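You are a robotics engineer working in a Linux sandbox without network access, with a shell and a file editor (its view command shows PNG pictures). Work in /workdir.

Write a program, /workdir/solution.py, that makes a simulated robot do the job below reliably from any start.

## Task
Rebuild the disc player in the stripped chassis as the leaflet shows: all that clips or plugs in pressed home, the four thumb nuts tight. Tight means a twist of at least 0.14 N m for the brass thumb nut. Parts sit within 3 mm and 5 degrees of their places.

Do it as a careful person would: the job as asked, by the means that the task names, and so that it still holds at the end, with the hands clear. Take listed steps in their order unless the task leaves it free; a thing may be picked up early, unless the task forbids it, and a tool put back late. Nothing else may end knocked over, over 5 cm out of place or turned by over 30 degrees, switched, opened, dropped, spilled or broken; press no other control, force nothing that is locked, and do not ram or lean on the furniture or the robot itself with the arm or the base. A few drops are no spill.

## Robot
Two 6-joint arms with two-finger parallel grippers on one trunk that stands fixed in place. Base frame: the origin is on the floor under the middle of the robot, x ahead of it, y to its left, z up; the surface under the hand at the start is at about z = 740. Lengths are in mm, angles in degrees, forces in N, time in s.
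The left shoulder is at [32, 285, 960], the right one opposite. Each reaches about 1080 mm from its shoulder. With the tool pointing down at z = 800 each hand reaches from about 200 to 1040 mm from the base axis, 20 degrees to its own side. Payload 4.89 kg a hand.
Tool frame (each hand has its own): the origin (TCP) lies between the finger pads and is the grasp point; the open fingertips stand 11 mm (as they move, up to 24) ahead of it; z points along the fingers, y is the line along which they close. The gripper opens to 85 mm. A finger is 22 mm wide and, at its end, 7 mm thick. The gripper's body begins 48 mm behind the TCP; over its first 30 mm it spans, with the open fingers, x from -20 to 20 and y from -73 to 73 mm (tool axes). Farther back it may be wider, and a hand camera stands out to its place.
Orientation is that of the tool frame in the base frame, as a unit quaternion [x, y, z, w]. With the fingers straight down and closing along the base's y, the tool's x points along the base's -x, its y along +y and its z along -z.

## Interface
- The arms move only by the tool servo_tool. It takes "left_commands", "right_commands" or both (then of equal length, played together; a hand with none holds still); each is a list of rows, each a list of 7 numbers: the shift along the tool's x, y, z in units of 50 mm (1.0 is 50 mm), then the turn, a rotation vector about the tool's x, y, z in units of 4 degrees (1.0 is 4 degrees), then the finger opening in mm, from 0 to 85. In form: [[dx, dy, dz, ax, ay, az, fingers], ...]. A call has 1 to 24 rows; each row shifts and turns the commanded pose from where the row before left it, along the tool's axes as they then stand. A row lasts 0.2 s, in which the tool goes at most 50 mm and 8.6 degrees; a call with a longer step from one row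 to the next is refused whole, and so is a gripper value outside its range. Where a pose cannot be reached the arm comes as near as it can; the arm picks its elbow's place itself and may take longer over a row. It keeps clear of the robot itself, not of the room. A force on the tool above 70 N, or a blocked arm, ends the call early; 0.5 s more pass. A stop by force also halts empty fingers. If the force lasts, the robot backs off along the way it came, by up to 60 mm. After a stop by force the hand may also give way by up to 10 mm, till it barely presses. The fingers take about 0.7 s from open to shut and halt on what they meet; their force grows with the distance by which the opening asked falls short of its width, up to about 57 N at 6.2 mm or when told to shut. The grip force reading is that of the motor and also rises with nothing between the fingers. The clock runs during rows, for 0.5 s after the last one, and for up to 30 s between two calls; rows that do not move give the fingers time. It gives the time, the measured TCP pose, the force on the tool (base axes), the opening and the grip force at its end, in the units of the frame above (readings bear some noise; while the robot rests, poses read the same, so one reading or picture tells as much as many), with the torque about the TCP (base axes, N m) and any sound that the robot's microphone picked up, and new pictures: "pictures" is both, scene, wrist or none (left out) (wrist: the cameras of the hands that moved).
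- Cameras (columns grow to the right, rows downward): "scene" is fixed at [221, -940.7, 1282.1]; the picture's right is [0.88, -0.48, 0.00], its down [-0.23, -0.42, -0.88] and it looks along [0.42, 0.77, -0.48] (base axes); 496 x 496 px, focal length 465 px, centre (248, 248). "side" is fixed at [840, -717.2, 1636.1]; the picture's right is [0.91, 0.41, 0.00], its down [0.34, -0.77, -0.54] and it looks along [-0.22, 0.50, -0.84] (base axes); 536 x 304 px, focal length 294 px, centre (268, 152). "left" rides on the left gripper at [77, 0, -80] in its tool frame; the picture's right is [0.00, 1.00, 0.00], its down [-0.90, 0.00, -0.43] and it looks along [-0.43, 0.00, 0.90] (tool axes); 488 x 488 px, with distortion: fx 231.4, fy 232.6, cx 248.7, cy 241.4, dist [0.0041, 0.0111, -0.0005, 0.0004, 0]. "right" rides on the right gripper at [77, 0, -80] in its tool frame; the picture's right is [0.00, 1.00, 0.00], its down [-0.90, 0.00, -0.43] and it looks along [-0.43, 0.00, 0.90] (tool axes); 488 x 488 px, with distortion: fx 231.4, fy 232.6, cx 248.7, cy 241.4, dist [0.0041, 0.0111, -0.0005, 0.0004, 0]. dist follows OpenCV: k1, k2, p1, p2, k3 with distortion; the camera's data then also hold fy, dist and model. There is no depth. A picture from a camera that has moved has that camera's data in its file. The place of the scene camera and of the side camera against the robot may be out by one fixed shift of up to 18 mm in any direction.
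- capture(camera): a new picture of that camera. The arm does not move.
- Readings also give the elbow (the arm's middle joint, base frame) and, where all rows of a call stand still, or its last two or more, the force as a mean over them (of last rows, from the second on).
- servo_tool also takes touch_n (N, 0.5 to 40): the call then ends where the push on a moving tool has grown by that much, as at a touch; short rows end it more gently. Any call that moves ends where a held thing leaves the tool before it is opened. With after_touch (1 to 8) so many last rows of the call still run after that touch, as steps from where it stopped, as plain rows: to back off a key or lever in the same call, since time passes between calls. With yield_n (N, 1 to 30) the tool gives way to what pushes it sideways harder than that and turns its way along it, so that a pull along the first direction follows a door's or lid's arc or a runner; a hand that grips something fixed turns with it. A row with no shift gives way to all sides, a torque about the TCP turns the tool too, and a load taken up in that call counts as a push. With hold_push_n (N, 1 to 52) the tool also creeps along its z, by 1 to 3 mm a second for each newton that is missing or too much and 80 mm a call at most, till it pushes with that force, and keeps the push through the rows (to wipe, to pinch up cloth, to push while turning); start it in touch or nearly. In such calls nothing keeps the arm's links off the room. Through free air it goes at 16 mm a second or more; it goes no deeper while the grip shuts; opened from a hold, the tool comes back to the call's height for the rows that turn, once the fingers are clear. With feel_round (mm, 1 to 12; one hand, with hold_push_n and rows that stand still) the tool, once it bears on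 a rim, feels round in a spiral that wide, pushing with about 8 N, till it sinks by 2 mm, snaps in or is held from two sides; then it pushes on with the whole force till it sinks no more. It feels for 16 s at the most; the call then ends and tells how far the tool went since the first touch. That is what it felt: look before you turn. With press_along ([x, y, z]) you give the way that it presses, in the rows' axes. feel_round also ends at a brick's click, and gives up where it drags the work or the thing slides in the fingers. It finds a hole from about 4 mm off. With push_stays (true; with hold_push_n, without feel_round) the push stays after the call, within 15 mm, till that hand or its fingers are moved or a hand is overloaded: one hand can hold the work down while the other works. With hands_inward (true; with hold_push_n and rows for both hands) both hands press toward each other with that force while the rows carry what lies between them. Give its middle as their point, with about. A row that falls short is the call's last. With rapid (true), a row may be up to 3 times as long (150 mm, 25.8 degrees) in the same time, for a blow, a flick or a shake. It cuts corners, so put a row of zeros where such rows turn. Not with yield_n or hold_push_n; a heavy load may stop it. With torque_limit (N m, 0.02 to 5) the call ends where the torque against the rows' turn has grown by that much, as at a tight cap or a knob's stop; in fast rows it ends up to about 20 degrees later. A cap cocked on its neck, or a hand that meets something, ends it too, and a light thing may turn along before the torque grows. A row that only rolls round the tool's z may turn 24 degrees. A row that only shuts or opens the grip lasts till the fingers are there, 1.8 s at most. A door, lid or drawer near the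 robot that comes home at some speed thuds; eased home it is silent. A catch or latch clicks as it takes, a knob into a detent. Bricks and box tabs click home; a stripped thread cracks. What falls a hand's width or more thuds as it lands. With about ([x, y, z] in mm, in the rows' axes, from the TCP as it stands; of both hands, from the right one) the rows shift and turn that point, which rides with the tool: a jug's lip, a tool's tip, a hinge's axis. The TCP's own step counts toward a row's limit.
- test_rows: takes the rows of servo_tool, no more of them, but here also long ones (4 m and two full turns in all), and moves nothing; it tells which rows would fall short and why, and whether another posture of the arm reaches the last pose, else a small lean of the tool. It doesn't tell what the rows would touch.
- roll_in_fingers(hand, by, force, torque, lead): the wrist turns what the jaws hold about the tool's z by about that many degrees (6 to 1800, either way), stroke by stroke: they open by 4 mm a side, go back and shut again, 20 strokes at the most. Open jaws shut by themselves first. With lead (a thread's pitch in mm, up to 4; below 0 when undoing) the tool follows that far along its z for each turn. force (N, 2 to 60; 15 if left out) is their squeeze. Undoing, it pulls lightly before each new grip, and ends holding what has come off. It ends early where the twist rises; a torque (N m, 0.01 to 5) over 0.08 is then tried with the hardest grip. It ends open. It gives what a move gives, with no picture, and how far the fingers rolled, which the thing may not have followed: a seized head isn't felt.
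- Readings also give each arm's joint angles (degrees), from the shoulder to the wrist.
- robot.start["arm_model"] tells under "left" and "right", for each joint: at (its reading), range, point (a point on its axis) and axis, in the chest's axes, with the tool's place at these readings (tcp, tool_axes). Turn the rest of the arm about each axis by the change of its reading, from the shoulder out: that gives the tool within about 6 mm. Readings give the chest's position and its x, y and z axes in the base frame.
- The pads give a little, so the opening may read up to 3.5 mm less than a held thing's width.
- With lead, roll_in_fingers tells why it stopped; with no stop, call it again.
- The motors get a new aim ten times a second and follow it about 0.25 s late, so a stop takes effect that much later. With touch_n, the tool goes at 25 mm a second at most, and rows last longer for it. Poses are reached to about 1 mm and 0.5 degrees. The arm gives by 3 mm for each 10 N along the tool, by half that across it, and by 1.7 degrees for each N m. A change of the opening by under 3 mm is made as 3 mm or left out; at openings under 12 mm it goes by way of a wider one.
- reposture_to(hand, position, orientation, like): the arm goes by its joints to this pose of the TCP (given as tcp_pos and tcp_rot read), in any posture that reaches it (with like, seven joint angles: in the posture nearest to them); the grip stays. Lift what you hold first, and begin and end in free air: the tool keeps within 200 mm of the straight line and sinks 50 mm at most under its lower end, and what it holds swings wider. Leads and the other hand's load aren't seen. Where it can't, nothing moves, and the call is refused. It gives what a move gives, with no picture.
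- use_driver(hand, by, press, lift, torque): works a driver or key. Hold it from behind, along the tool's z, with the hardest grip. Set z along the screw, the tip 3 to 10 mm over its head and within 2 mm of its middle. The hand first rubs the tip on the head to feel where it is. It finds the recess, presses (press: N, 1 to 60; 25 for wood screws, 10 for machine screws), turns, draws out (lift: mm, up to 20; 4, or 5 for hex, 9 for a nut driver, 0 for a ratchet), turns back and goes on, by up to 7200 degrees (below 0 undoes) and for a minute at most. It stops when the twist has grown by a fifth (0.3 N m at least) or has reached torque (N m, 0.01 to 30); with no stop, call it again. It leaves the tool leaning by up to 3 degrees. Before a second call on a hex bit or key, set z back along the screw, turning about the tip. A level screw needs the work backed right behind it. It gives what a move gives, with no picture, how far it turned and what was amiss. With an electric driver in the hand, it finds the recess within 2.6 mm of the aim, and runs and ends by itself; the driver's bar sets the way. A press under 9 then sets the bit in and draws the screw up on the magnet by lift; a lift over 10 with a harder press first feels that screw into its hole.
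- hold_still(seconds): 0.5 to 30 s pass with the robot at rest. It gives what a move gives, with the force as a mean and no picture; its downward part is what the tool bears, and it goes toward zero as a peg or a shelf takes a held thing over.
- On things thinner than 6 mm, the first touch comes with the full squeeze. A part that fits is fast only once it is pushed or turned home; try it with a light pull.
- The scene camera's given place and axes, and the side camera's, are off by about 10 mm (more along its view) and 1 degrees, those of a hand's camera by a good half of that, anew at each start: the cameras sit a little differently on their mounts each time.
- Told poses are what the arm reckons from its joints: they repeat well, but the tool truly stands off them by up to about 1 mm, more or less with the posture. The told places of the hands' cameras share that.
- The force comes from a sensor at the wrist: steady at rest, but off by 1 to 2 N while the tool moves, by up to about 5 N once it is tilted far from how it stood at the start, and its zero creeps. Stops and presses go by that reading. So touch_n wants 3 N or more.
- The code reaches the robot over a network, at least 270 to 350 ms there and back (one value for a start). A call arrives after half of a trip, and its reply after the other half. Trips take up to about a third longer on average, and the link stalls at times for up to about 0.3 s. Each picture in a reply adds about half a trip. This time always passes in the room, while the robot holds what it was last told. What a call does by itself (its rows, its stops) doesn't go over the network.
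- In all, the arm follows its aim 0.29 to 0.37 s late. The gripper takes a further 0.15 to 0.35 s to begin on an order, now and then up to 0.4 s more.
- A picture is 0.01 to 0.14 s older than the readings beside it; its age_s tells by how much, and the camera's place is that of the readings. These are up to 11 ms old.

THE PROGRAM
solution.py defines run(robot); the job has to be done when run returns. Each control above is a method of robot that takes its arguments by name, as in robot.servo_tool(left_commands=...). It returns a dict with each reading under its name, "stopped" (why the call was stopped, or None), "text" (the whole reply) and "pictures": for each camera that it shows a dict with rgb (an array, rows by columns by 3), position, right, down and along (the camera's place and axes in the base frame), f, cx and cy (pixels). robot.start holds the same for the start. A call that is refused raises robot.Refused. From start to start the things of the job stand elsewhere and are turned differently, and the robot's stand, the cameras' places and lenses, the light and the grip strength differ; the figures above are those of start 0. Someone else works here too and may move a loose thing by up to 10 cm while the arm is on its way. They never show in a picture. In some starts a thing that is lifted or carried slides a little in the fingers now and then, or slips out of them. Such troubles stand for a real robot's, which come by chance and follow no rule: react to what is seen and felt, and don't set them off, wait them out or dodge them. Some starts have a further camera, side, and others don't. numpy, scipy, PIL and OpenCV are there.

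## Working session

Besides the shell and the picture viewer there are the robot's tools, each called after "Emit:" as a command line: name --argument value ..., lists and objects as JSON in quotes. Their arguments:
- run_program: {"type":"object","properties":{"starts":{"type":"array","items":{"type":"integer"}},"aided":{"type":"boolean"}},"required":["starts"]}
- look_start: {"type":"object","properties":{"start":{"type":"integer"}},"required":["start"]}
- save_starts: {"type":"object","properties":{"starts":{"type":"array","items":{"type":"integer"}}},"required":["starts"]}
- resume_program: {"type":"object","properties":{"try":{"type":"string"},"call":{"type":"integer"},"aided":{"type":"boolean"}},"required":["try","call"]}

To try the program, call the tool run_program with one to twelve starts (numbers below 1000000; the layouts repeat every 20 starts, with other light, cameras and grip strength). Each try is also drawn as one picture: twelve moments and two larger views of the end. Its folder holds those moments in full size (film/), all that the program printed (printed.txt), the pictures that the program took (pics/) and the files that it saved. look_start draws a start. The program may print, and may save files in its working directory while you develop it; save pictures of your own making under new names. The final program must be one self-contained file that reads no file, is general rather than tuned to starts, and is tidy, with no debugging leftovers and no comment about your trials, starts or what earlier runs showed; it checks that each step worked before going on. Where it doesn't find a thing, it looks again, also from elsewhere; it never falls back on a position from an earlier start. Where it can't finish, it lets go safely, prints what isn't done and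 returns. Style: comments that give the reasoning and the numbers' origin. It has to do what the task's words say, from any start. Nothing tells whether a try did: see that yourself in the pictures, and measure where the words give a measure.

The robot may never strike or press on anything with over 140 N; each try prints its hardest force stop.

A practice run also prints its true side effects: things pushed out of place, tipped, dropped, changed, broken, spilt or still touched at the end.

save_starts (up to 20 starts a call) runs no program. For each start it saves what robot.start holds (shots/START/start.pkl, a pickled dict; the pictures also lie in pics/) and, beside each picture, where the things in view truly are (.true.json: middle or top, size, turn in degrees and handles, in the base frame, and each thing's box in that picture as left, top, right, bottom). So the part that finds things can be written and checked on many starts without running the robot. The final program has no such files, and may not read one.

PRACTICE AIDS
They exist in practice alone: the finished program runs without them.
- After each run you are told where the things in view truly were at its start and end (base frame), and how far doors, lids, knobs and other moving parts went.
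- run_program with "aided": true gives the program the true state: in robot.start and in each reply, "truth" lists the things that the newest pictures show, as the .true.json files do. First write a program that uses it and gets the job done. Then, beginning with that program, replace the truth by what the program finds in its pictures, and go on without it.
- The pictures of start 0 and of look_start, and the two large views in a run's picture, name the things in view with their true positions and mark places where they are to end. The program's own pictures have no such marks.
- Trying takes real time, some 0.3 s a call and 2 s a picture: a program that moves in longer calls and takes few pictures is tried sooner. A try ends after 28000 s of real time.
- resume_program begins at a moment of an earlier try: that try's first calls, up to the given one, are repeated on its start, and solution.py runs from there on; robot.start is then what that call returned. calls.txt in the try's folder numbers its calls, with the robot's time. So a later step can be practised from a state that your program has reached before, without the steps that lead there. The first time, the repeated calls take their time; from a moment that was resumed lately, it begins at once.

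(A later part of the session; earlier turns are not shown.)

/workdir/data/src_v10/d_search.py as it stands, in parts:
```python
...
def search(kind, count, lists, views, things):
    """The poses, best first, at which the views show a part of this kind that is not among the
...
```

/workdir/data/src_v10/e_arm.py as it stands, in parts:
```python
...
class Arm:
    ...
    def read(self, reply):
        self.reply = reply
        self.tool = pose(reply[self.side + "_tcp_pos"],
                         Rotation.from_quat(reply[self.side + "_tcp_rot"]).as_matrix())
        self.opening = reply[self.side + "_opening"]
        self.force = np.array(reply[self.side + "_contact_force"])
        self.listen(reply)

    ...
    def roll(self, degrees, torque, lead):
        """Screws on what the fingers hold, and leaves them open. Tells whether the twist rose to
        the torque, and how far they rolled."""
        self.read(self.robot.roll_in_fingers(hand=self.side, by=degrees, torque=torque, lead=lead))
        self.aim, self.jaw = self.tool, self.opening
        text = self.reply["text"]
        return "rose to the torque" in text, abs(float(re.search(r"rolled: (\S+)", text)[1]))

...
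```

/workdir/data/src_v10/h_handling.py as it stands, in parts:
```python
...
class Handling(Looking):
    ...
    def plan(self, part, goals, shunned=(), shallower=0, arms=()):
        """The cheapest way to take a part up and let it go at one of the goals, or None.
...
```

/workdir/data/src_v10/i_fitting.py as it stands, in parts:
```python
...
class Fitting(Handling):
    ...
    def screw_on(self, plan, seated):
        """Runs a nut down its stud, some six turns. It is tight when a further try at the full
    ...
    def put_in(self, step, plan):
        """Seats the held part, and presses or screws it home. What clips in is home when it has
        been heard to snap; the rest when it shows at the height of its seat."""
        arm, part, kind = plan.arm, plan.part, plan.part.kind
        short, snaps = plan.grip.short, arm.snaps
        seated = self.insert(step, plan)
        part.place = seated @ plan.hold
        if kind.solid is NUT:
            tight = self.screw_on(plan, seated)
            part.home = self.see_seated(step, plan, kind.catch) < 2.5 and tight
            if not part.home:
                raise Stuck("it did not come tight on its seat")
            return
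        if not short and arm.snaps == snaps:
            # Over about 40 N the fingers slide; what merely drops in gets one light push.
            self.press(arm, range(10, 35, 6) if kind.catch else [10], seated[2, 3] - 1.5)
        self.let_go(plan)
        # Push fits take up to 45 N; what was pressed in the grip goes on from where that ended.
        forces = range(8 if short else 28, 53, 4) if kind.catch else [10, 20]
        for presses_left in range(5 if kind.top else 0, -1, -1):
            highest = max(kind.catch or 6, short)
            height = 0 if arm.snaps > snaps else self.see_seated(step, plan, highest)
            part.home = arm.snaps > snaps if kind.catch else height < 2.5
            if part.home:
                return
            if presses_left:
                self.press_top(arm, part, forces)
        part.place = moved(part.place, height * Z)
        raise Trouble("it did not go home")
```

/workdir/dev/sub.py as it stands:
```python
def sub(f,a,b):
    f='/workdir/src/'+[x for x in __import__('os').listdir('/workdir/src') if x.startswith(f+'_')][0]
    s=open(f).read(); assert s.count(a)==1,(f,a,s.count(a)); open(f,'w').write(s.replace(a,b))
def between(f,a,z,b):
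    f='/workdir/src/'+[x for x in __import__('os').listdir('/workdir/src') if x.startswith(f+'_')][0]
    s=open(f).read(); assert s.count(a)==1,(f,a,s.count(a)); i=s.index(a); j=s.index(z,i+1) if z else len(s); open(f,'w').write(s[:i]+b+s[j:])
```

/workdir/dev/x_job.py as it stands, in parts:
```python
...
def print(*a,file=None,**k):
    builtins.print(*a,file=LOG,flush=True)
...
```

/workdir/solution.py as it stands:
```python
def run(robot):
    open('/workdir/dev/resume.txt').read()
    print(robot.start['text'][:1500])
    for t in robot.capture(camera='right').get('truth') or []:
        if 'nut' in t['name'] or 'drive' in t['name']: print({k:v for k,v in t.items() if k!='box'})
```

Emit:
resume_program --try "047_start170" --call 329 --aided true

```text
start 170: the program ran to its end; ended at 895 s after 1 calls; force stops 1, the hardest at 70 N; side effects: none; picture: runs/048_start170/film.png
truly, at the start (base frame, mm): stripped player chassis middle [727.0, -75.0, 777.0], turned -90.0 degrees; mains switch block middle [840.0, 347.0, 762.0], turned 78.0 degrees; blue rubber damper middle [604.0, 134.0, 746.0], turned -65.0 degrees; blue rubber damper middle [502.0, 119.0, 746.0], turned -77.0 degrees; blue rubber damper middle [913.0, 161.0, 754.0], turned -34.0 degrees; blue rubber damper middle [900.0, 373.0, 747.0], turned 2.0 degrees; black disc drive middle [697.0, 210.0, 764.0], turned -90.0 degrees; blue display board middle [874.0, -296.0, 753.0], turned -84.0 degrees; black front panel middle [884.0, -35.0, 771.0], turned -90.0 degrees; brown mains board middle [834.0, 215.0, 762.0], turned 0.0 degrees; green decoder board middle [700.0, -337.0, 762.0], turned -90.0 degrees; white ceramic fuse middle [897.0, 290.0, 751.0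], turned -2.0 degrees; finned cooler middle [814.0, -313.0, 758.0], turned -90.0 degrees; tuner module middle [759.0, -405.0, 754.0], turned 165.0 degrees; brass thumb nut middle [786.0, -442.0, 754.0], turned 105.0 degrees; brass thumb nut middle [604.0, -506.0, 748.0], turned -124.0 degrees
truly, at the end (base frame, mm): stripped player chassis middle [727.0, -75.0, 777.0], turned -90.0 degrees; mains switch block middle [820.0, 63.0, 791.0], turned -90.0 degrees; blue rubber damper middle [680.0, -11.0, 769.0], turned -96.0 degrees; blue rubber damper middle [791.0, -11.0, 769.0], turned -65.0 degrees; blue rubber damper middle [791.0, -122.0, 769.0], turned -32.0 degrees; blue rubber damper middle [679.0, -123.0, 769.0], turned 68.0 degrees; black disc drive middle [736.0, -67.0, 791.0], turned -90.0 degrees; blue display board middle [874.0, -296.0, 753.0], turned -84.0 degrees; black front panel middle [884.0, -35.0, 771.0], turned -90.0 degrees; brown mains board middle [735.0, 63.0, 785.0], turned -90.0 degrees; green decoder board middle [742.0, -203.0, 785.0], turned -90.0 degrees; white ceramic fuse middle [695.0, 64.0, 782.0], turned 90.0 degrees; finned cooler middle [701.0, -201.0, 786.0], turned -89.0 degrees; tuner module middle [750.0, -234.0, 790.0], turned -90.0 degrees; brass thumb nut middle [786.0, -442.0, 754.0], turned 105.0 degrees; brass thumb nut middle [604.0, -506.0, 748.0], turned -124.0 degrees
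t: 894.3
left_tcp_pos: [404.0, 333.1, 1000.7]
left_tcp_rot: [0.003, 1.0, 0.0, -0.001]
left_contact_force: [-0.1, -0.7, -0.3]
left_mean force: [-0.31, -0.57, -0.2]
left_moment: [0.04, 0.0, 0.01]
left_opening: 32.5
left_finger_force: 0.1
left_joint angles: [-8.0, -20.0, 0.0, 127.3, 107.1, 90.0, -8.3]
left_elbow: [-83.0, 393.0, 1359.1]
right_tcp_pos: [791.5, -10.5, 816.8]
right_tcp_rot: [0.505, 0.863, -0.004, 0.0]
right_contact_force: [0.5, -0.3, -1.4]
right_mean force: [0.47, -0.22, -1.3]
right_moment: [0.05, 0.08, -0.02]
right_opening: 28.4
right_finger_force: 0.1
right_joint angles: [20.1, 57.6, 0.0, 51.5, 108.7, 90.3, 80.7]
right_elbow: [395.1, -290.0, 1188.0]
chest position: [0.1, 0.0, 960.0]
chest axes: [[1.0, 0.0, 0.0], [0.0, 1.0, 0.0], [0.0, 0.0, 1.0]]
stops so far: 1, the hardest at 70 N
fingers rolled: 900.0
strokes: 6
{'name': 'black disc drive', 'centre': [736.0, -67.0, 791.0], 'size': [136.0, 136.0, 32.0], 'yaw': -90.0, 'tilt': 0, 'foot_top_z': [775.0, 807.0]}
{'name': 'brass thumb nut', 'centre': [786.0, -442.0, 754.0], 'size': [19.0, 19.0, 13.0], 'yaw': 105.0, 'tilt': 0, 'foot_top_z': [748.0, 761.0]}
{'name': 'brass thumb nut', 'centre': [604.0, -506.0, 748.0], 'size': [19.0, 19.0, 13.0], 'yaw': -124.0, 'tilt': 22, 'foot_top_z': [737.0, 759.0]}
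```

Emit:
resume_program --try "047_start170" --call 332 --aided true

```text
start 170: the program ran to its end; ended at 900 s after 1 calls; force stops 0; side effects: dp nut3 is still touched; picture: runs/049_start170/film.png
truly, at the start (base frame, mm): stripped player chassis middle [727.0, -75.0, 777.0], turned -90.0 degrees; mains switch block middle [840.0, 347.0, 762.0], turned 78.0 degrees; blue rubber damper middle [604.0, 134.0, 746.0], turned -65.0 degrees; blue rubber damper middle [502.0, 119.0, 746.0], turned -77.0 degrees; blue rubber damper middle [913.0, 161.0, 754.0], turned -34.0 degrees; blue rubber damper middle [900.0, 373.0, 747.0], turned 2.0 degrees; black disc drive middle [697.0, 210.0, 764.0], turned -90.0 degrees; blue display board middle [874.0, -296.0, 753.0], turned -84.0 degrees; black front panel middle [884.0, -35.0, 771.0], turned -90.0 degrees; brown mains board middle [834.0, 215.0, 762.0], turned 0.0 degrees; green decoder board middle [700.0, -337.0, 762.0], turned -90.0 degrees; white ceramic fuse middle [897.0, 290.0, 751.0], turned -2.0 degrees; finned cooler middle [814.0, -313.0, 758.0], turned -90.0 degrees; tuner module middle [759.0, -405.0, 754.0], turned 165.0 degrees; brass thumb nut middle [786.0, -442.0, 754.0], turned 105.0 degrees; brass thumb nut middle [604.0, -506.0, 748.0], turned -124.0 degrees
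truly, at the end (base frame, mm): stripped player chassis middle [727.0, -75.0, 777.0], turned -90.0 degrees; mains switch block middle [820.0, 63.0, 791.0], turned -90.0 degrees; blue rubber damper middle [680.0, -11.0, 769.0], turned -96.0 degrees; black disc drive middle [736.0, -67.0, 791.0], turned -90.0 degrees; blue display board middle [874.0, -296.0, 753.0], turned -84.0 degrees; black front panel middle [884.0, -35.0, 771.0], turned -90.0 degrees; brown mains board middle [735.0, 63.0, 785.0], turned -90.0 degrees; green decoder board middle [742.0, -203.0, 785.0], turned -90.0 degrees; white ceramic fuse middle [695.0, 64.0, 782.0], turned 90.0 degrees; finned cooler middle [701.0, -201.0, 786.0], turned -89.0 degrees; tuner module middle [750.0, -234.0, 790.0], turned -90.0 degrees; brass thumb nut middle [786.0, -442.0, 754.0], turned 105.0 degrees; brass thumb nut middle [604.0, -506.0, 748.0], turned -124.0 degrees; brass thumb nut middle [791.0, -11.0, 790.0], turned -45.0 degrees; brass thumb nut middle [725.0, -497.0, 754.0], turned -72.0 degrees; grey clamp bridge middle [943.0, -411.0, 752.0], turned 84.0 degrees
t: 899.0
left_tcp_pos: [404.0, 333.0, 1000.7]
left_tcp_rot: [0.003, 1.0, 0.0, -0.001]
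left_contact_force: [-0.4, -0.7, -0.1]
left_mean force: [-0.28, -0.55, -0.19]
left_moment: [0.05, -0.05, 0.0]
left_opening: 32.5
left_finger_force: 0.1
left_joint angles: [-8.0, -20.0, 0.0, 127.3, 107.1, 90.0, -8.3]
left_elbow: [-83.0, 393.0, 1359.1]
right_tcp_pos: [791.3, -10.5, 819.9]
right_tcp_rot: [0.505, 0.863, -0.001, 0.001]
right_contact_force: [0.6, -0.1, -1.8]
right_mean force: [0.14, 0.09, -0.1]
right_moment: [0.03, 0.08, 0.0]
right_opening: 0.0
right_finger_force: 34.1
right_joint angles: [20.1, 57.1, 0.0, 52.0, 109.2, 90.1, 80.6]
right_elbow: [393.1, -291.0, 1191.0]
chest position: [0.1, 0.0, 960.0]
chest axes: [[1.0, 0.0, 0.0], [0.0, 1.0, 0.0], [0.0, 0.0, 1.0]]
stops so far: 1, the hardest at 70 N
fingers rolled: 0.0
strokes: 0
stopped: the grip shut on nothing
{'name': 'black disc drive', 'centre': [736.0, -67.0, 791.0], 'size': [136.0, 136.0, 32.0], 'yaw': -90.0, 'tilt': 0, 'foot_top_z': [775.0, 807.0]}
{'name': 'brass thumb nut', 'centre': [786.0, -442.0, 754.0], 'size': [19.0, 19.0, 13.0], 'yaw': 105.0, 'tilt': 0, 'foot_top_z': [748.0, 761.0]}
{'name': 'brass thumb nut', 'centre': [604.0, -506.0, 748.0], 'size': [19.0, 19.0, 13.0], 'yaw': -124.0, 'tilt': 22, 'foot_top_z': [737.0, 759.0]}
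{'name': 'brass thumb nut', 'centre': [791.0, -11.0, 790.0], 'size': [19.0, 19.0, 13.0], 'yaw': -45.0, 'tilt': 0, 'foot_top_z': [783.0, 796.0]}
{'name': 'brass thumb nut', 'centre': [725.0, -497.0, 754.0], 'size': [19.0, 19.0, 13.0], 'yaw': -72.0, 'tilt': 0, 'foot_top_z': [748.0, 761.0]}
```

```bash
cd /workdir && grep -l "did not come tight" runs/*/log.txt runs/*/printed.txt; grep -h "roll_in" runs/0[34]*/log.txt | grep -o "stopped.*" | sort | uniq -c; grep -n "NUT" src/bb_kinds.py; sed -n 1,218p src/bb_kinds.py
```

```text
runs/021_start40/log.txt
runs/021_start41/log.txt
runs/021_start42/log.txt
runs/021_start45/log.txt
runs/033_start78/log.txt
runs/047_start170/printed.txt
      1 stopped: the force on the tool passed its limit at 78 N (the readings are from after the stop); the commanded pose is now the measured one | fingers rolled: 0.0 | strokes: 0
      1 stopped: the force on the tool passed its limit at 97 N (the readings are from after the stop); the commanded pose is now the measured one | fingers rolled: 0.0 | strokes: 0
      3 stopped: the grip shut on nothing
    621 stopped: the twist at the wrist rose to the torque asked for
168:    Kind("thumb nut", NUT, -1, [(LEVEL, 0), (turn(X, 180), 0), (turn(X, 90), 360)],
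# ---------------------------------------------------------------------------------------------
# The kinds of part: how each may lie, how it is held and how it goes in
# ---------------------------------------------------------------------------------------------

@dataclass(eq=False)
class Grip:
    tool: np.ndarray  # the tool's pose in the part's frame
    width: float = 0
    cost: float = 0
    seats: bool = False  # whether the part may be put in with it, or only be turned over
    short: float = 0  # how far over its goal the part is let go, since the fingers cannot follow
    spare: float = 0  # how much less deep it still holds


def grips(tip, closings, width, along=-Z, cost=0, seats=True, short=0, aside=(), spare=3):
    """Grips with the fingertips at this point and the fingers along this direction, that close
    along one of these lines; the camera may be on either side. Where room is short, the
    fingers may also stand aside by one of these distances."""
    along, found = unit(np.array(along, float)), []
    for closing, offset in itertools.product(closings, (0, *aside)):
        centre = tip - along * fingertip(width) + offset * np.cross(closing, along)
        for line in (closing, -closing):
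            tool = pose(centre, np.c_[np.cross(line, along), line, along])
            found.append(Grip(tool, width, cost + abs(offset) / 8, seats, short, spare))
    return found


turning_grips = functools.partial(grips, seats=False)


@dataclass(eq=False)
class Kind:
    name: str
    solid: Solid
    side: int  # where it is looked for first: 1 left of the chassis, -1 right of it, 0 behind
    rests: list  # how it may lie: (rotation, the turn about z after which it looks the same)
    grips: list
    entry: float  # how far over its seat it first meets its pegs, studs or guides
    catch: float = 0  # how far over its seat its clips or its thread hold it up; 0: it has none
    top: tuple = ()  # where the shut fingers press it, and the lines along which they may close
    twins: list = ()  # turns about its middle after which it fits its seat as before
    spin: object = None  # the axis of a round part
    leans: tuple = ()  # by how much it may lean across the mat's edge
    bases: tuple = (-8, 0)  # it lies on the bench or on the mat
    falls: list = ()  # how else it may lie after a fall

    def alike(self, place):
        """This pose and its twins."""
        middle = pose(self.solid.centre)
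        return [place] + [place @ middle @ twin @ inverse(middle) for twin in self.twins]

    def nearest(self, place, other):
        """Of all the poses that look like place, the one that is turned most nearly like other."""
        poses = self.alike(place)
        if self.spin is not None:
            axis = other[:3, :3] @ self.spin
            poses = [pose(each[:3, 3], (swing(axis, each[:3, :3] @ self.spin) @ other)[:3, :3])
                     for each in poses]
        return min(poses, key=lambda each: apart(each, other)[1])

    def spun(self, place, step, ahead=X):
        """This pose, its twins and, for a round part, their turns about its axis. The first turn
        has its x downward or, if the axis stands nearly upright, ahead."""
        if self.spin is None:
            return self.alike(place)
        poses = []
        for each in self.alike(place):
            toward = each[:3, :3].T @ (ahead if abs(each[2, :3] @ self.spin) > 0.97 else -Z)
            phase = np.degrees(np.arctan2(toward @ np.cross(self.spin, X), toward @ X))
            poses += [each @ turn(self.spin, phase + k) for k in np.arange(0, 360, step)]
        return poses

    def tumbled(self, place):
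        """A round part at the same spot with its axis in all directions, 45 degrees apart."""
        axes = [axis for axis in itertools.product((1.0, 0.0, -1.0), repeat=3) if any(axis)]
        return [pose(apply(place, self.solid.centre)) @ swing(Z, axis) @ pose(-self.solid.centre)
                for axis in unit(np.array(axes[:13 if self.twins else 26]))]

    def mistakes(self, place):
        """This pose and those most easily taken for it from afar: end for end, or for the fuse,
        a cap's length along."""
        if self.solid is FUSE:
            return [place @ shift(0, along, 0) for along in (0, -6, 6)]
        if self.twins:
            return [place]
        middle, upward = pose(self.solid.centre), np.argmax(place[2, :3] ** 2 / self.solid.size)
        axis = X if self.spin is Z else (X, Y, Z)[upward]
        return [place, place @ middle @ turn(axis, 180) @ inverse(middle)]

    def settled(self, place, mat):
        """The pose laid flat on the nearest surface, or None if it is too far from that."""
        ups = [place[:3, :3] @ rest[2, :3] for rest, _ in (*self.rests, *self.falls)]
        if self.spin is not None:
            axis = place[:3, :3] @ self.spin
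            ups = [np.sign(axis[2]) * axis] * (self.spin is Z) + [unit(Z - axis * axis[2])]
        up = max(ups, key=lambda each: each[2])
        middle = pose(apply(place, self.solid.centre))
        flat = middle @ swing(up, Z) @ inverse(middle) @ place
        drop = min(np.add(self.bases + DECKS, mat - self.solid.bottom(flat)), key=abs)
        return moved(flat, drop * Z) if angle(up, Z) < 10 and abs(drop) < 3 else None

    def apart(self, a, b):
        middle = pose(self.solid.centre)
        return apart(self.nearest(a, b) @ middle, b @ middle)


ALL_ROUND = [turn(Z, degrees)[:3, 0] for degrees in range(0, 180, 15)]
HALF_TURN = turn(Z, 180)
UPRIGHT, ON_A_SIDE = [(LEVEL, 360)], [(turn(X, 90), 360), (turn(X, -90), 360)]
# A part that lies on its side is taken with the fingers at 45 degrees, a corner of each pad
# 1 mm over the ground: when the part stands up, they lean as far the other way. Fingers that
# lean by 20 degrees (0.36) suit a part that leans, or lies close by a wall.
# The large parts come first: once they are found, no piece of them can pass for a small one.
KINDS = {kind.name: kind for kind in [
    Kind("front panel", PANEL, 0, UPRIGHT,
         grips((0, 0, 30), [X], 10)
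         + sum((turning_grips((way * 4, y, 23), [Z], 46, way * X, cost=abs(y) / 100)
                for way in (-1, 1) for y in (-90, -45, 45, 90)), []),
         entry=44, top=((0, 0, 46), [X, Y]), bases=(0,),
         falls=[(turn(Z, -25) @ turn(Y, roll), 50) for roll in (-90, 90)]),  # it keeps its heading
    Kind("drive", DRIVE, 1, UPRIGHT, grips((0, 0, 15.5), ALL_ROUND, 28.3), entry=17),
    Kind("decoder board", DECODER, -1, UPRIGHT, grips((0, 0, 12), ALL_ROUND, 20),
         entry=6.5, catch=1.5, top=((0, 0, 27.6), ALL_ROUND)),
    Kind("mains board", MAINS, 1, UPRIGHT,
         grips((3.9, 0, 11), [Y], 26.2) + grips((3.9, 0, 11), [X], 27.4),
         entry=6.5, catch=1.5, top=((3.9, 0, 27.3), ALL_ROUND)),
    Kind("display", DISPLAY, -1, UPRIGHT + [(turn(Y, 90), 360)],
         grips((-3.9, 0, 23), [X], 9.4, aside=(-24, 24))
         + grips((-9.6, 0, 14.4), [Y], 71.6, (1, 0, -1), short=10)
         + turning_grips((-1.8, 0, 22.2), [Z], 20.3, X, aside=(-20, 20))
         + turning_grips((-6.5, 0, 18), [Z], 36, -X, aside=(-38, -18, 18, 38))
         + sum((turning_grips((-2.5, way * 38, 18), [Z], 36, (-1, -way * 0.6, 0), cost=5)
                for way in (-1, 1)), []),
         entry=20.4, top=((0, 0, 36), [Y]), leans=(10,), falls=[(turn(Y, -90), 360)]),
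    Kind("clamp bridge", BRIDGE, -1, [(LEVEL, 180)],
         grips((0, 0, 5), [X], 31.8) + grips((0, 0, 9), ALL_ROUND, 31.8, cost=0.7)
         + turning_grips((5.5, 0, 8.8), [Y], 31.8, (0.3, 0, -1)),
         entry=7.5, catch=2.5, top=((0, 0, 14), ALL_ROUND), twins=[HALF_TURN], leans=(8, 18, 30)),
    Kind("cooler", COOLER, -1, [(LEVEL, 180), (turn(Y, 90), 360)],
         grips((0, 0, 9), [Y], 30) + grips((0, 0, 9), [X], 28, cost=0.5)
         + turning_grips((0, 0, 11), [Y], 30, (0.36, 0, -1))
         + turning_grips((0, 0, 11), [X], 28, (0, 0.36, -1))
         + turning_grips((3, 0, 11.5), [Y], 30, (1, 0, -1), cost=1)
         + turning_grips((5, 0, 7), [Y], 54, (1, 0, 1), cost=1),
         entry=6.7, catch=1.5, top=((0, 0, 21), [X, Y]), twins=[HALF_TURN], leans=(18,),
         falls=[(turn(Y, 180), 180)]),
    Kind("switch", SWITCH, 1, UPRIGHT + ON_A_SIDE + [(turn(Y, -90), 360)],
         grips((-18.5, 0, 9), [Y], 23.6) + grips((-18.5, 0, 16), [Y], 23.6, cost=0.5)
         + turning_grips((-17, 0, 13), [Y], 23.6, (0.36, 0, -1))
         + turning_grips((-4, 0, 10), [Y], 37.8, (-1, 0, -1), cost=1)
         + turning_grips((-4, 0, 17), [Y], 37.8, (-1, 0, 1), cost=1)
         + turning_grips((-1.5, 0, 10), [Y], 37.8, (1, 0, -1), cost=2)
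         + sum((turning_grips((0, 0, 16), [Y], 37.8, (way * 0.36, 0, -1))
                + turning_grips((0, way * 23.5, 15), [X], 10.5, (0, -way * 0.36, -1), cost=1)
                + turning_grips((0, way * 13, 24), [X], 10.5, (0, -way, -1), cost=2)
                + turning_grips((0, way * 26.5, 17), [X], 10.5, (0, way * 0.36, -1), cost=1)
                for way in (-1, 1)), []),
         entry=30.2, leans=(20,),
         falls=[(turn(Y, -164), 360), (turn(Y, 180), 360), (turn(Y, 90), 360)]),
    Kind("tuner", TUNER, -1, UPRIGHT + ON_A_SIDE,
         grips((-3, 0, 23.5), [Y], 11.6)  # held by its ends it would pivot on the socket's rim
         + sum((turning_grips((4.5, way * 3, 10.2), [X], 51, (0, -way, -1))
                + turning_grips((0, way * 3, 13), [X], 42, (0, -way, 1), cost=1)
                + turning_grips((4.5, way * 3, 18), [X], 51, way * Y) for way in (-1, 1)), [])
         + turning_grips((0, 0, 14), [Y], 11.6, (-1, 0, -1), cost=1),
         entry=6.6, catch=4, top=((0, 0, 26.6), [X, Y]), leans=(15,), bases=(-8, 0, 1.4),
         falls=[(turn(Y, 180), 360), (turn(Y, -90), 360)]),
    Kind("thumb nut", NUT, -1, [(LEVEL, 0), (turn(X, 180), 0), (turn(X, 90), 360)],
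         grips((0, 0, 4.6), [Y], 19.2, short=3.8)  # any lower, they would meet the drive's bar
         + turning_grips((0, 0, 8.5), [Y], 19.2) + turning_grips((5, 0, 5), [Y], 19.2)
         + turning_grips((0.8, 0, 5.5), [Y], 19.2, (1, 0, -1), short=3)
         + turning_grips((5, 0, 5.2), [Y], 19.2, (1, 0, 1), short=3.5)
         + turning_grips((3, 0, 6.4), [Z], 12.8, X, aside=(-6, 6)),
         entry=10, catch=5.3, spin=Z, leans=(30,)),
    Kind("damper", DAMPER, 1, [(LEVEL, 0), (turn(X, 90), 180)],
         grips((0, 0, 3), [Y], 16, aside=(5, 8))
         + grips((1, 0, 4.5), [Y], 16, (0.36, 0, -1), cost=0.5)
         + turning_grips((6, 0, 5.5), [Y], 16, (0.27, 0, -1))
         + turning_grips((4, 0, 6), [Y], 16, X, aside=(6,))
         + turning_grips((-0.8, 0, 4), [Y], 16, (1, 0, -1), short=4.5)
         + turning_grips((3, 0, 12.5), [Y], 16, (1, 0, 0.36))
         + turning_grips((3, 0, 15), [Y], 16, (1, 0, 0.36), cost=1)
         + turning_grips((5, 0, 6), [Z], 12, X, aside=(-6, 6))
         + turning_grips((-1, 0, 6), [Z], 12, X, cost=1, aside=(-6, 6)),
         entry=29, twins=[turn(X, 180)], spin=Z, leans=(30,)),
    Kind("fuse", FUSE, 1, [(LEVEL, 180)],
         # Held by the upper half of its ends, it dips into its clips before the pads land on them.
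         grips((0, 0, 0), [Y], 32, short=2.7, aside=(5, 8), spare=0.7)
         + turning_grips((10, 0, -1.5), [Y], 32, cost=2, spare=0.7)
         + turning_grips((0, 0, -2), [X], 5.8, aside=(8, 16, 19, 22), spare=0.7)
         + turning_grips((0, 19, -1), [X], 5.8, (0, 0.2, -1), cost=2.5, spare=0),
         entry=7, catch=3, top=((0, 0, 2.8), [Y]), twins=[HALF_TURN], spin=Y, leans=(15,),
         bases=(-8, 0, 8)),
]}


@dataclass
class Step:
    name: str
    carrier: str  # what the part sits on
    seat: tuple  # where, in the carrier's frame


# The leaflet's steps in their order.
STEPS = [
    Step("decoder board", "chassis", (12, -128, 22.9)),
    Step("mains board", "chassis", (8, 138, 22.9)),
    Step("switch", "chassis", (98.8, 138.1, 29.2)),
    Step("fuse", "mains board", (-40, 0, 10.6)),
    Step("tuner", "decoder board", (6.35, -31, 9.3)),
    Step("cooler", "decoder board", (-38, 2, 4.8)),
    *(Step("damper", "chassis", (*stud, FLOOR)) for stud in STUDS),
    Step("drive", "chassis", (8, 8, 27)),
    *(Step("thumb nut", "chassis", (*stud, 34)) for stud in STUDS),
    Step("clamp bridge", "drive", (0, 0, 23.5)),
    Step("display", "chassis", (-70, -116, FLOOR)),
    Step("front panel", "chassis", (-91, 0, FLOOR)),
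]
```

```bash
cd /workdir && grep -B14 "shut on nothing" runs/033_start78/log.txt | cut -c1-210 | head -40; grep -l "shut on nothing" runs/*/log.txt; grep -h "roll_in.*900" runs/03[6-9]*/log.txt runs/04*/log.txt | python3 -c "
import sys,re,numpy as np
z=np.array([float(re.search(r'@ \[[^,]*,[^,]*,([^\]]*)',l)[1]) for l in sys.stdin]);print(len(z),np.percentile(z,[0,1,5,50,95,99,100]))"
```

```text
    fit#179 NUT 1 v d [-0.07,0.03,-0.06] [0.0,0.0,0.0] w 0.33
    fit#180 NUT 1 v d [-0.22,0.12,0.12] [2.0,3.5,-0.0] w 0.33
    fit#181 NUT 1 v d [-0.19,0.08,0.01] [2.3,4.0,-0.0] w 0.34
    fit#182 CHASSIS 1 v d [-0.37,-0.16,-0.16] [0.0,-0.0,0.0] w 0.49
  368 t1410 r 3r j0 {'touch_n': 6} @ [-50.0,-49.3,74.5] F [0.4,0.4,0.1] M [-0.11,0.05,-0.03] o 18.9 50.1 
     off seat hover [-0.4,-0.2,12.1] [-0.1,0.1,0.0]
  373 t1417 r 6r j0 {'touch_n': 5} @ [-48.7,-48.4,65.2] F [0.7,-0.1,-0.2] M [-0.03,0.16,-0.02] o 18.9 49.5 r6 TOUCH
     off seat sunk True [-0.2,0.3,2.0] [-0.1,0.1,0.0]
  374 t1449 r roll_in_fingers {'by': 450, 'torque': 0.2, 'lead': 0.8} @ [-49.4,-48.1,65.8] F [0.1,0.5,-0.4] M [-0.12,-0.01,-0.03] o 28.8 0.0 fingers rolled: 450.0 | strokes: 4
  375 t1450 r 1r j29 {'touch_n': 5} @ [-48.1,-48.6,66.7] F [0.2,0.1,-0.9] M [-0.04,0.02,-0.02] o 28.8 0.1 
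  376 t1511 r roll_in_fingers {'by': 900, 'torque': 0.2, 'lead': 0.008} @ [-49.9,-48.1,65.5] F [0.7,0.1,-0.4] M [-0.05,0.07,-0.03] o 28.5 0.1 fingers rolled: 900.0 | strokes: 6
  377 t1512 r 2r j28 {'touch_n': 5} @ [-48.4,-48.7,67.0] F [0.1,0.2,-0.5] M [-0.06,0.01,-0.03] o 28.5 0.1 
  378 t1574 r roll_in_fingers {'by': 900, 'torque': 0.2, 'lead': 0.008} @ [-50.0,-48.5,65.6] F [0.2,0.7,0.3] M [-0.19,0.11,-0.04] o 28.5 0.0 fingers rolled: 730.0 | strokes: 5
  379 t1576 r 2r j28 {'touch_n': 5} @ [-48.3,-48.1,66.7] F [-0.1,-0.2,-1.2] M [-0.02,-0.02,-0.05] o 28.5 0.1 
  380 t1603 r roll_in_fingers {'by': 900, 'torque': 0.2, 'lead': 0.008} @ [-49.0,-47.9,72.2] F [0.8,-0.1,-0.8] M [-0.03,0.12,-0.03] o 0.0 40.0 fingers rolled: 82.0 | strokes: 2 | stopped: the grip shut on nothi
  381 t1604 r 2r j28  @ [-49.0,-47.9,72.2] F [0.6,-0.1,-1.1] M [-0.02,0.08,-0.05] o 27.9 0.0 
  382 t1606 r 3r j28 {'touch_n': 5} @ [-48.5,-49.0,67.4] F [0.5,-0.1,-0.5] M [-0.04,0.09,-0.05] o 27.9 0.0 
  383 t1608 r roll_in_fingers {'by': 900, 'torque': 0.2, 'lead': 0.008} @ [-48.2,-48.7,72.9] F [-0.3,0.0,-1.1] M [-0.04,-0.03,-0.04] o 0.0 39.8 fingers rolled: 0.0 | strokes: 0 | stopped: the grip shut on nothi
  384 t1610 r 2r j28  @ [-47.9,-48.8,73.3] F [-0.2,-0.1,-0.9] M [-0.03,-0.02,-0.05] o 27.9 0.0 
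  385 t1612 r 3r j28 {'touch_n': 5} @ [-48.1,-49.5,67.3] F [-0.2,0.2,-0.7] M [-0.06,-0.03,-0.03] o 27.9 0.0 
  387 t1615 r roll_in_fingers {'by': 900, 'torque': 0.2, 'lead': 0.008} @ [-48.5,-49.2,71.6] F [-0.2,0.6,-1.0] M [-0.13,-0.03,-0.03] o 0.0 39.6 stopped: the force on the tool passed its limit at 97 N (the readi
  388 t1617 r 2r j28  @ [-48.7,-49.1,72.1] F [-0.1,0.5,-0.9] M [-0.13,0.0,-0.04] o 27.9 0.1 
  389 t1619 r 3r j28 {'touch_n': 5} @ [-48.8,-49.5,67.9] F [0.0,0.1,0.0] M [-0.05,0.01,-0.05] o 27.9 0.0 
  391 t1622 r roll_in_fingers {'by': 900, 'torque': 0.2, 'lead': 0.008} @ [-49.0,-49.4,71.5] F [-0.3,-0.1,-1.2] M [-0.05,-0.05,-0.06] o 0.0 40.2 stopped: the force on the tool passed its limit at 78 N (the read
  392 t1624 r 2r j28  @ [-49.1,-49.5,71.9] F [0.4,0.3,-0.8] M [-0.11,0.08,-0.06] o 27.9 0.0 
  393 t1626 r 3r j28 {'touch_n': 5} @ [-48.6,-48.5,68.2] F [0.6,-0.3,-0.3] M [0.0,0.09,-0.05] o 27.9 0.1 
  395 t1630 r roll_in_fingers {'by': 900, 'torque': 0.2, 'lead': 0.008} @ [-48.5,-49.3,72.0] F [-0.6,0.6,-0.9] M [-0.13,-0.07,-0.07] o 0.0 40.2 fingers rolled: 0.0 | strokes: 0 | stopped: the grip shut on nothi
runs/021_start42/log.txt
runs/021_start45/log.txt
runs/033_start78/log.txt
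692 [61.2   63.691 64.4   66.    67.4   67.809 68.5  ]
```

```bash
cd /workdir && ls -la --time-style=full-iso data | grep src_; ls -lad --time-style=full-iso runs/033_start78 runs/034* runs/036_start10[23] | head; for v in 3 4 5; do echo v$v; grep -h -A24 "def screw_on" data/src_v$v/*.py | tail -21 | md5sum;  grep -h -A1 '"thumb nut", NUT' data/src_v$v/*.py | tail -1; done; grep -h -A24 "def screw_on" data/src_v3/*.py; grep -A22 "  395 t1630" runs/033_start78/log.txt | cut -c1-250
```

```text
drwxr-xr-x  2 agent agent     4096 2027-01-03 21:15:53.353244237 +0000 src_v1
drwxr-xr-x  2 agent agent     4096 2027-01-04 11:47:10.747726041 +0000 src_v10
drwxr-xr-x  2 agent agent     4096 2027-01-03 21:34:54.918489864 +0000 src_v2
drwxr-xr-x  2 agent agent     4096 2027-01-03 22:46:48.391431641 +0000 src_v3
drwxr-xr-x  2 agent agent     4096 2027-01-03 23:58:32.813514607 +0000 src_v4
drwxr-xr-x  2 agent agent     4096 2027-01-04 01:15:32.718734949 +0000 src_v5
drwxr-xr-x  2 agent agent     4096 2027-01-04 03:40:27.134834932 +0000 src_v6
drwxr-xr-x  2 agent agent     4096 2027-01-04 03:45:42.522428753 +0000 src_v7
drwxr-xr-x  2 agent agent     4096 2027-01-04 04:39:18.462158288 +0000 src_v8
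drwxr-xr-x  2 agent agent     4096 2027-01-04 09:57:43.494043009 +0000 src_v9
drwxr-xr-x 4 agent agent 12288 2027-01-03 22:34:13.161416011 +0000 runs/033_start78
drwxr-xr-x 4 agent agent 12288 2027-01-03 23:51:54.069586364 +0000 runs/034_start68
drwxr-xr-x 4 agent agent 12288 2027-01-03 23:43:46.461568542 +0000 runs/034_start69
drwxr-xr-x 4 agent agent 12288 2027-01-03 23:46:41.705574947 +0000 runs/034_start71
drwxr-xr-x 4 agent agent 12288 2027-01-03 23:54:17.709591614 +0000 runs/034_start74
drwxr-xr-x 4 agent agent 12288 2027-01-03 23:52:16.297587176 +0000 runs/034_start75
drwxr-xr-x 4 agent agent 12288 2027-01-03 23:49:03.057580113 +0000 runs/034_start76
drwxr-xr-x 4 agent agent 12288 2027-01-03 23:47:14.473576145 +0000 runs/034_start77
drwxr-xr-x 4 agent agent 12288 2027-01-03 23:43:46.601568547 +0000 runs/034_start79
drwxr-xr-x 4 agent agent 12288 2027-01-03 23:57:22.421598365 +0000 runs/034_start84
v3
d1f55155f94f1730c7864caa3772ad2c  -
         grips((0, 0, 4.6), [Y], 19.2, short=3.8)  # any lower, the fingers would meet the drive's bar
v4
bdfed43b2d6457f2b0b6399469b1b6ca  -
         grips((0, 0, 4.6), [Y], 19.2, short=3.8)  # any lower, the fingers would meet the drive's bar
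v5
bdfed43b2d6457f2b0b6399469b1b6ca  -
         grips((0, 0, 4.6), [Y], 19.2, short=3.8)  # any lower, the fingers would meet the drive's bar
    def screw_on(self, plan, seated):
        """Runs a nut down its stud, some six turns. It is tight when a further try at the full
        twist hardly turns it."""
        arm = plan.arm
        arm.roll(450, TIGHT, PITCH)
        plan.hold = None
        for _ in range(7):
            # Once the thread has taken, the fingers stay at one height and let the nut sink between
            # them. They creep as they roll, so they are set back each time.
            level = pose(seated[:3, 3] + plan.grip.short * Z, (swing(arm.tool[:3, 2], -Z) @ arm.tool)[:3, :3])
            if arm.opening < plan.grip.width:
                arm.move([], plan.grip.width + 9, rest=2)
            arm.move([level], stride=2, touch_n=5)
            arm.settle(level, (0.8, 0.8, 0.7))
            tight, degrees = arm.roll(900, TIGHT, PITCH / 100)  # only with a lead does it tell why it stopped
            if tight and degrees < 15:
                break
        arm.move([back(arm.aim, 30)], stride=10, look=True)
        return tight

    def put_in(self, step, plan):
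        """Seats the held part, and presses or screws it home. What clips in is home when it has
        been heard to snap; the rest when it shows at the height of its seat."""
        arm, part, kind, short, snaps = plan.arm, plan.part, plan.part.kind, plan.grip.short, plan.arm.snaps
        seated = self.insert(step, plan)
  395 t1630 r roll_in_fingers {'by': 900, 'torque': 0.2, 'lead': 0.008} @ [-48.5,-49.3,72.0] F [-0.6,0.6,-0.9] M [-0.13,-0.07,-0.07] o 0.0 40.2 fingers rolled: 0.0 | strokes: 0 | stopped: the grip shut on nothing
  396 t1631 r 3r j0  @ [-49.3,-48.6,102.8] F [0.5,0.0,-1.4] M [-0.05,0.09,-0.06] o 0.0 40.3 
    fit#183 CHASSIS 1 v d [-0.32,0.12,0.37] [-0.0,-0.0,-0.1] w 0.52
    fit#184 NUT 1 v d [-0.32,0.32,-2.72] [-0.5,-0.8,0.0] w 0.58
    fit#185 NUT 1 v d [-0.53,0.63,-4.87] [-0.6,-0.9,-0.0] w 0.56
    fit#186 NUT 1 v d [-0.26,0.02,-0.31] [0.9,0.2,-0.0] w 0.35
   seated -2.7 truth-belief [-0.1,0.2,-0.2]
GAVE UP Traceback (most recent call last):
  File "<string>", line 50, in run
  File "/workdir/src/j_job.py", line 118, in work
    self.carry_out(step)
    ~~~~~~~~~~~~~~^^^^^^
  File "<string>", line 28, in co
  File "/workdir/src/j_job.py", line 104, in carry_out
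    self.move_part(step, plan)
    ~~~~~~~~~~~~~~^^^^^^^^^^^^
  File "/workdir/src/j_job.py", line 42, in move_part
    self.put_in(step, plan)
    ~~~~~~~~~~~^^^^^^^^^^^^
  File "/workdir/src/i_fitting.py", line 167, in put_in
    raise Stuck("it did not come tight on its seat")
<run_path>.Stuck: it did not come tight on its seat
```

```bash
cd /workdir && python3 - <<'E'
exec(open('/workdir/dev/sub.py').read())
sub('i',"def screw_on(self, plan, seated):","def screw_on(self, plan):")
sub('i',"""        arm = plan.arm
        arm.roll(450""","""        arm, seated = plan.arm, plan.part.place @ plan.grip.tool  # however the nut sits in the grip
        arm.roll(450""")
sub('i',"self.screw_on(plan, seated)","self.screw_on(plan)")
E
echo "exec(open('/workdir/dev/x_job.py').read())" > solution.py
for n in 154 161 158 160; do echo "=== $n"; awk '/step 17 front/,0' runs/044_start$n/log.txt | grep -vE "fit#|^  [0-9]+ t" | cut -c1-170 | head -16; done; cat dev/t_fell.py; cat dev/end.py
```

```text
=== 154
CHECKPOINT 539 step 17 front panel real 3687 cpu 163
PLAN front panel 1.4 left open 22 grip 0 -> seat from [156.3,41.2,23.4] z[-0.0,-0.0,1.0] x[1.0,0.0,0.0]
   seen True [156.6,41.1,24.1] z[-0.0,-0.0,1.0] x[1.0,0.0,0.0] truth-belief [-0.6,0.2,0.0]
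DROP front panel [17.6,5.3,139.3]
front panel: dropped on purpose
   look_round ['[68.8,7.8,54.6] z[1.0,0.0,0.0] x[0.0,0.1,-1.0]']
TRUTH ['[69.1,7.9,56.1]']
   DRAG None
PLAN front panel None
   look_round ['[68.8,8.1,54.5] z[1.0,0.0,0.0] x[0.0,0.1,-1.0]']
TRUTH ['[69.1,7.9,56.1]']
   DRAG None
PLAN front panel None
   look_along [False]
PLAN front panel None
   look_along [False]
=== 161
CHECKPOINT 536 step 17 front panel real 3350 cpu 183
PLAN front panel 1.2 left open 22 grip 0 -> seat from [157.6,39.6,23.3] z[-0.0,0.0,1.0] x[1.0,-0.0,0.0]
   seen True [158.0,38.8,23.1] z[-0.0,0.0,1.0] x[1.0,-0.0,0.0] truth-belief [-0.3,-0.6,0.4]
DROP front panel [17.4,3.5,138.0]
front panel: dropped on purpose
   look_round ['[72.7,5.4,54.9] z[1.0,-0.0,0.1] x[0.1,0.1,-1.0]']
TRUTH ['[72.4,4.7,55.4]']
   DRAG None
PLAN front panel None
   look_round ['[73.1,5.4,57.1] z[1.0,-0.0,0.0] x[0.0,0.0,-1.0]']
TRUTH ['[72.4,4.7,55.4]']
   DRAG None
PLAN front panel None
   look_along [False]
PLAN front panel None
   look_along [False]
=== 158
CHECKPOINT 552 step 17 front panel real 3403 cpu 170
PLAN front panel 1.3 left open 22 grip 0 -> seat from [157.0,40.1,24.1] z[-0.0,-0.0,1.0] x[1.0,-0.0,0.0]
   seen True [158.1,39.4,23.1] z[-0.0,0.0,1.0] x[1.0,-0.0,0.0] truth-belief [-0.9,0.1,0.0]
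DROP front panel [141.8,33.3,137.6]
front panel: dropped on purpose
   look_round [False]
TRUTH ['[138.2,38.6,15.1]']
PLAN front panel None
   look_along [False]
PLAN front panel None
   look_along [False]
PLAN front panel None
   look_round [False]
TRUTH ['[138.2,38.6,15.1]']
PLAN front panel None
   look_round ['[137.4,39.4,15.6] z[-0.9,-0.0,-0.4] x[-0.4,0.0,0.9]']
=== 160
CHECKPOINT 547 step 17 front panel real 3522 cpu 249
PLAN front panel 1.2 left open 22 grip 0 -> seat from [156.9,39.3,23.8] z[-0.0,-0.0,1.0] x[1.0,-0.0,0.0]
   seen True [157.3,38.8,24.1] z[-0.0,-0.0,1.0] x[1.0,-0.0,0.0] truth-belief [-0.0,-0.2,-0.7]
DROP front panel [77.7,12.7,137.4]
front panel: dropped on purpose
   look_round ['[140.0,25.2,-0.7] z[-1.0,0.0,-0.0] x[-0.0,-0.0,1.0]']
TRUTH ['[131.2,20.6,12.4]']
   DRAG None
PLAN front panel None
   look_round [False]
TRUTH ['[131.2,20.6,12.4]']
PLAN front panel None
   look_along [False]
PLAN front panel None
   look_along [False]
PLAN front panel None
# python3 dev/t_fell.py WHAT RUN... : search again in the four views after each DROP, then plan
exec(open('/workdir/dev/t_re.py').read())
import re
def pics_after(run,job,line):
    m=re.search(r'@ (\S+)',line);tcp=apply(job.room.frame,eval(m[1]));side={'l':'left','r':'right'}[line.split()[2]];n=int(line.split()[0])
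    fs=sorted(_g.glob(f'/workdir/runs/{run}/pics/*_{side}.json'),key=lambda f:int(os.path.basename(f).split('_')[0]));N=[int(os.path.basename(f).split('_')[0]) for f in fs]
    arm=job.arms[1 if side=='left' else -1]
    d=[np.linalg.norm((told_place(json.load(open(f)))@inverse(arm.eye.told))[:3,3]-tcp)+1e3*(k<n and 'RESUME None' in open(f'/workdir/runs/{run}/log.txt').readline()) for f,k in zip(fs,N)];i=int(np.argmin(d));return N[i:i+4]
if __name__=='__main__':
  for run in A[1:]:
    L=open(f'/workdir/runs/{run}/log.txt').read().split('\n')
    for i,l in enumerate(L):
        if l.startswith('DROP '+A[0]):
            _,ck,_,k=next(x for x in L[i::-1] if x.startswith('CHECKPOINT')).split()[:4];job=job_ck(run,ck);k=int(k)
            nums=pics_after(run,job,next(x for x in L[i+3:] if 'j85' in x));x,y,_=eval(l.split()[-1]);p=job.room.parts[k];p.place=None;t=time.time()
            job.find([p],run_views(job,run,nums),((x-130,y-130),(x+130,y+130)),True);print(run,nums,show(job,p),f'{time.time()-t:.0f}s',end=' ');t=time.time()
            plan=job.choose(STEPS[k],());print(plan and (plan.arm.side,gname(plan),plan.goal.kind,round(plan.cost,1)),f'{time.time()-t:.0f}s',flush=True)
# python dev/end.py PATTERN: last truth-belief at each seat, flagged when over 2.5 mm
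import glob,re,sys
for f in sorted(glob.glob(f'/workdir/runs/{sys.argv[1]}/log.txt')):
    L=open(f).read().split('\n');print(f.split('/')[3],*[l for l in L if l.startswith('TRUE')])
```

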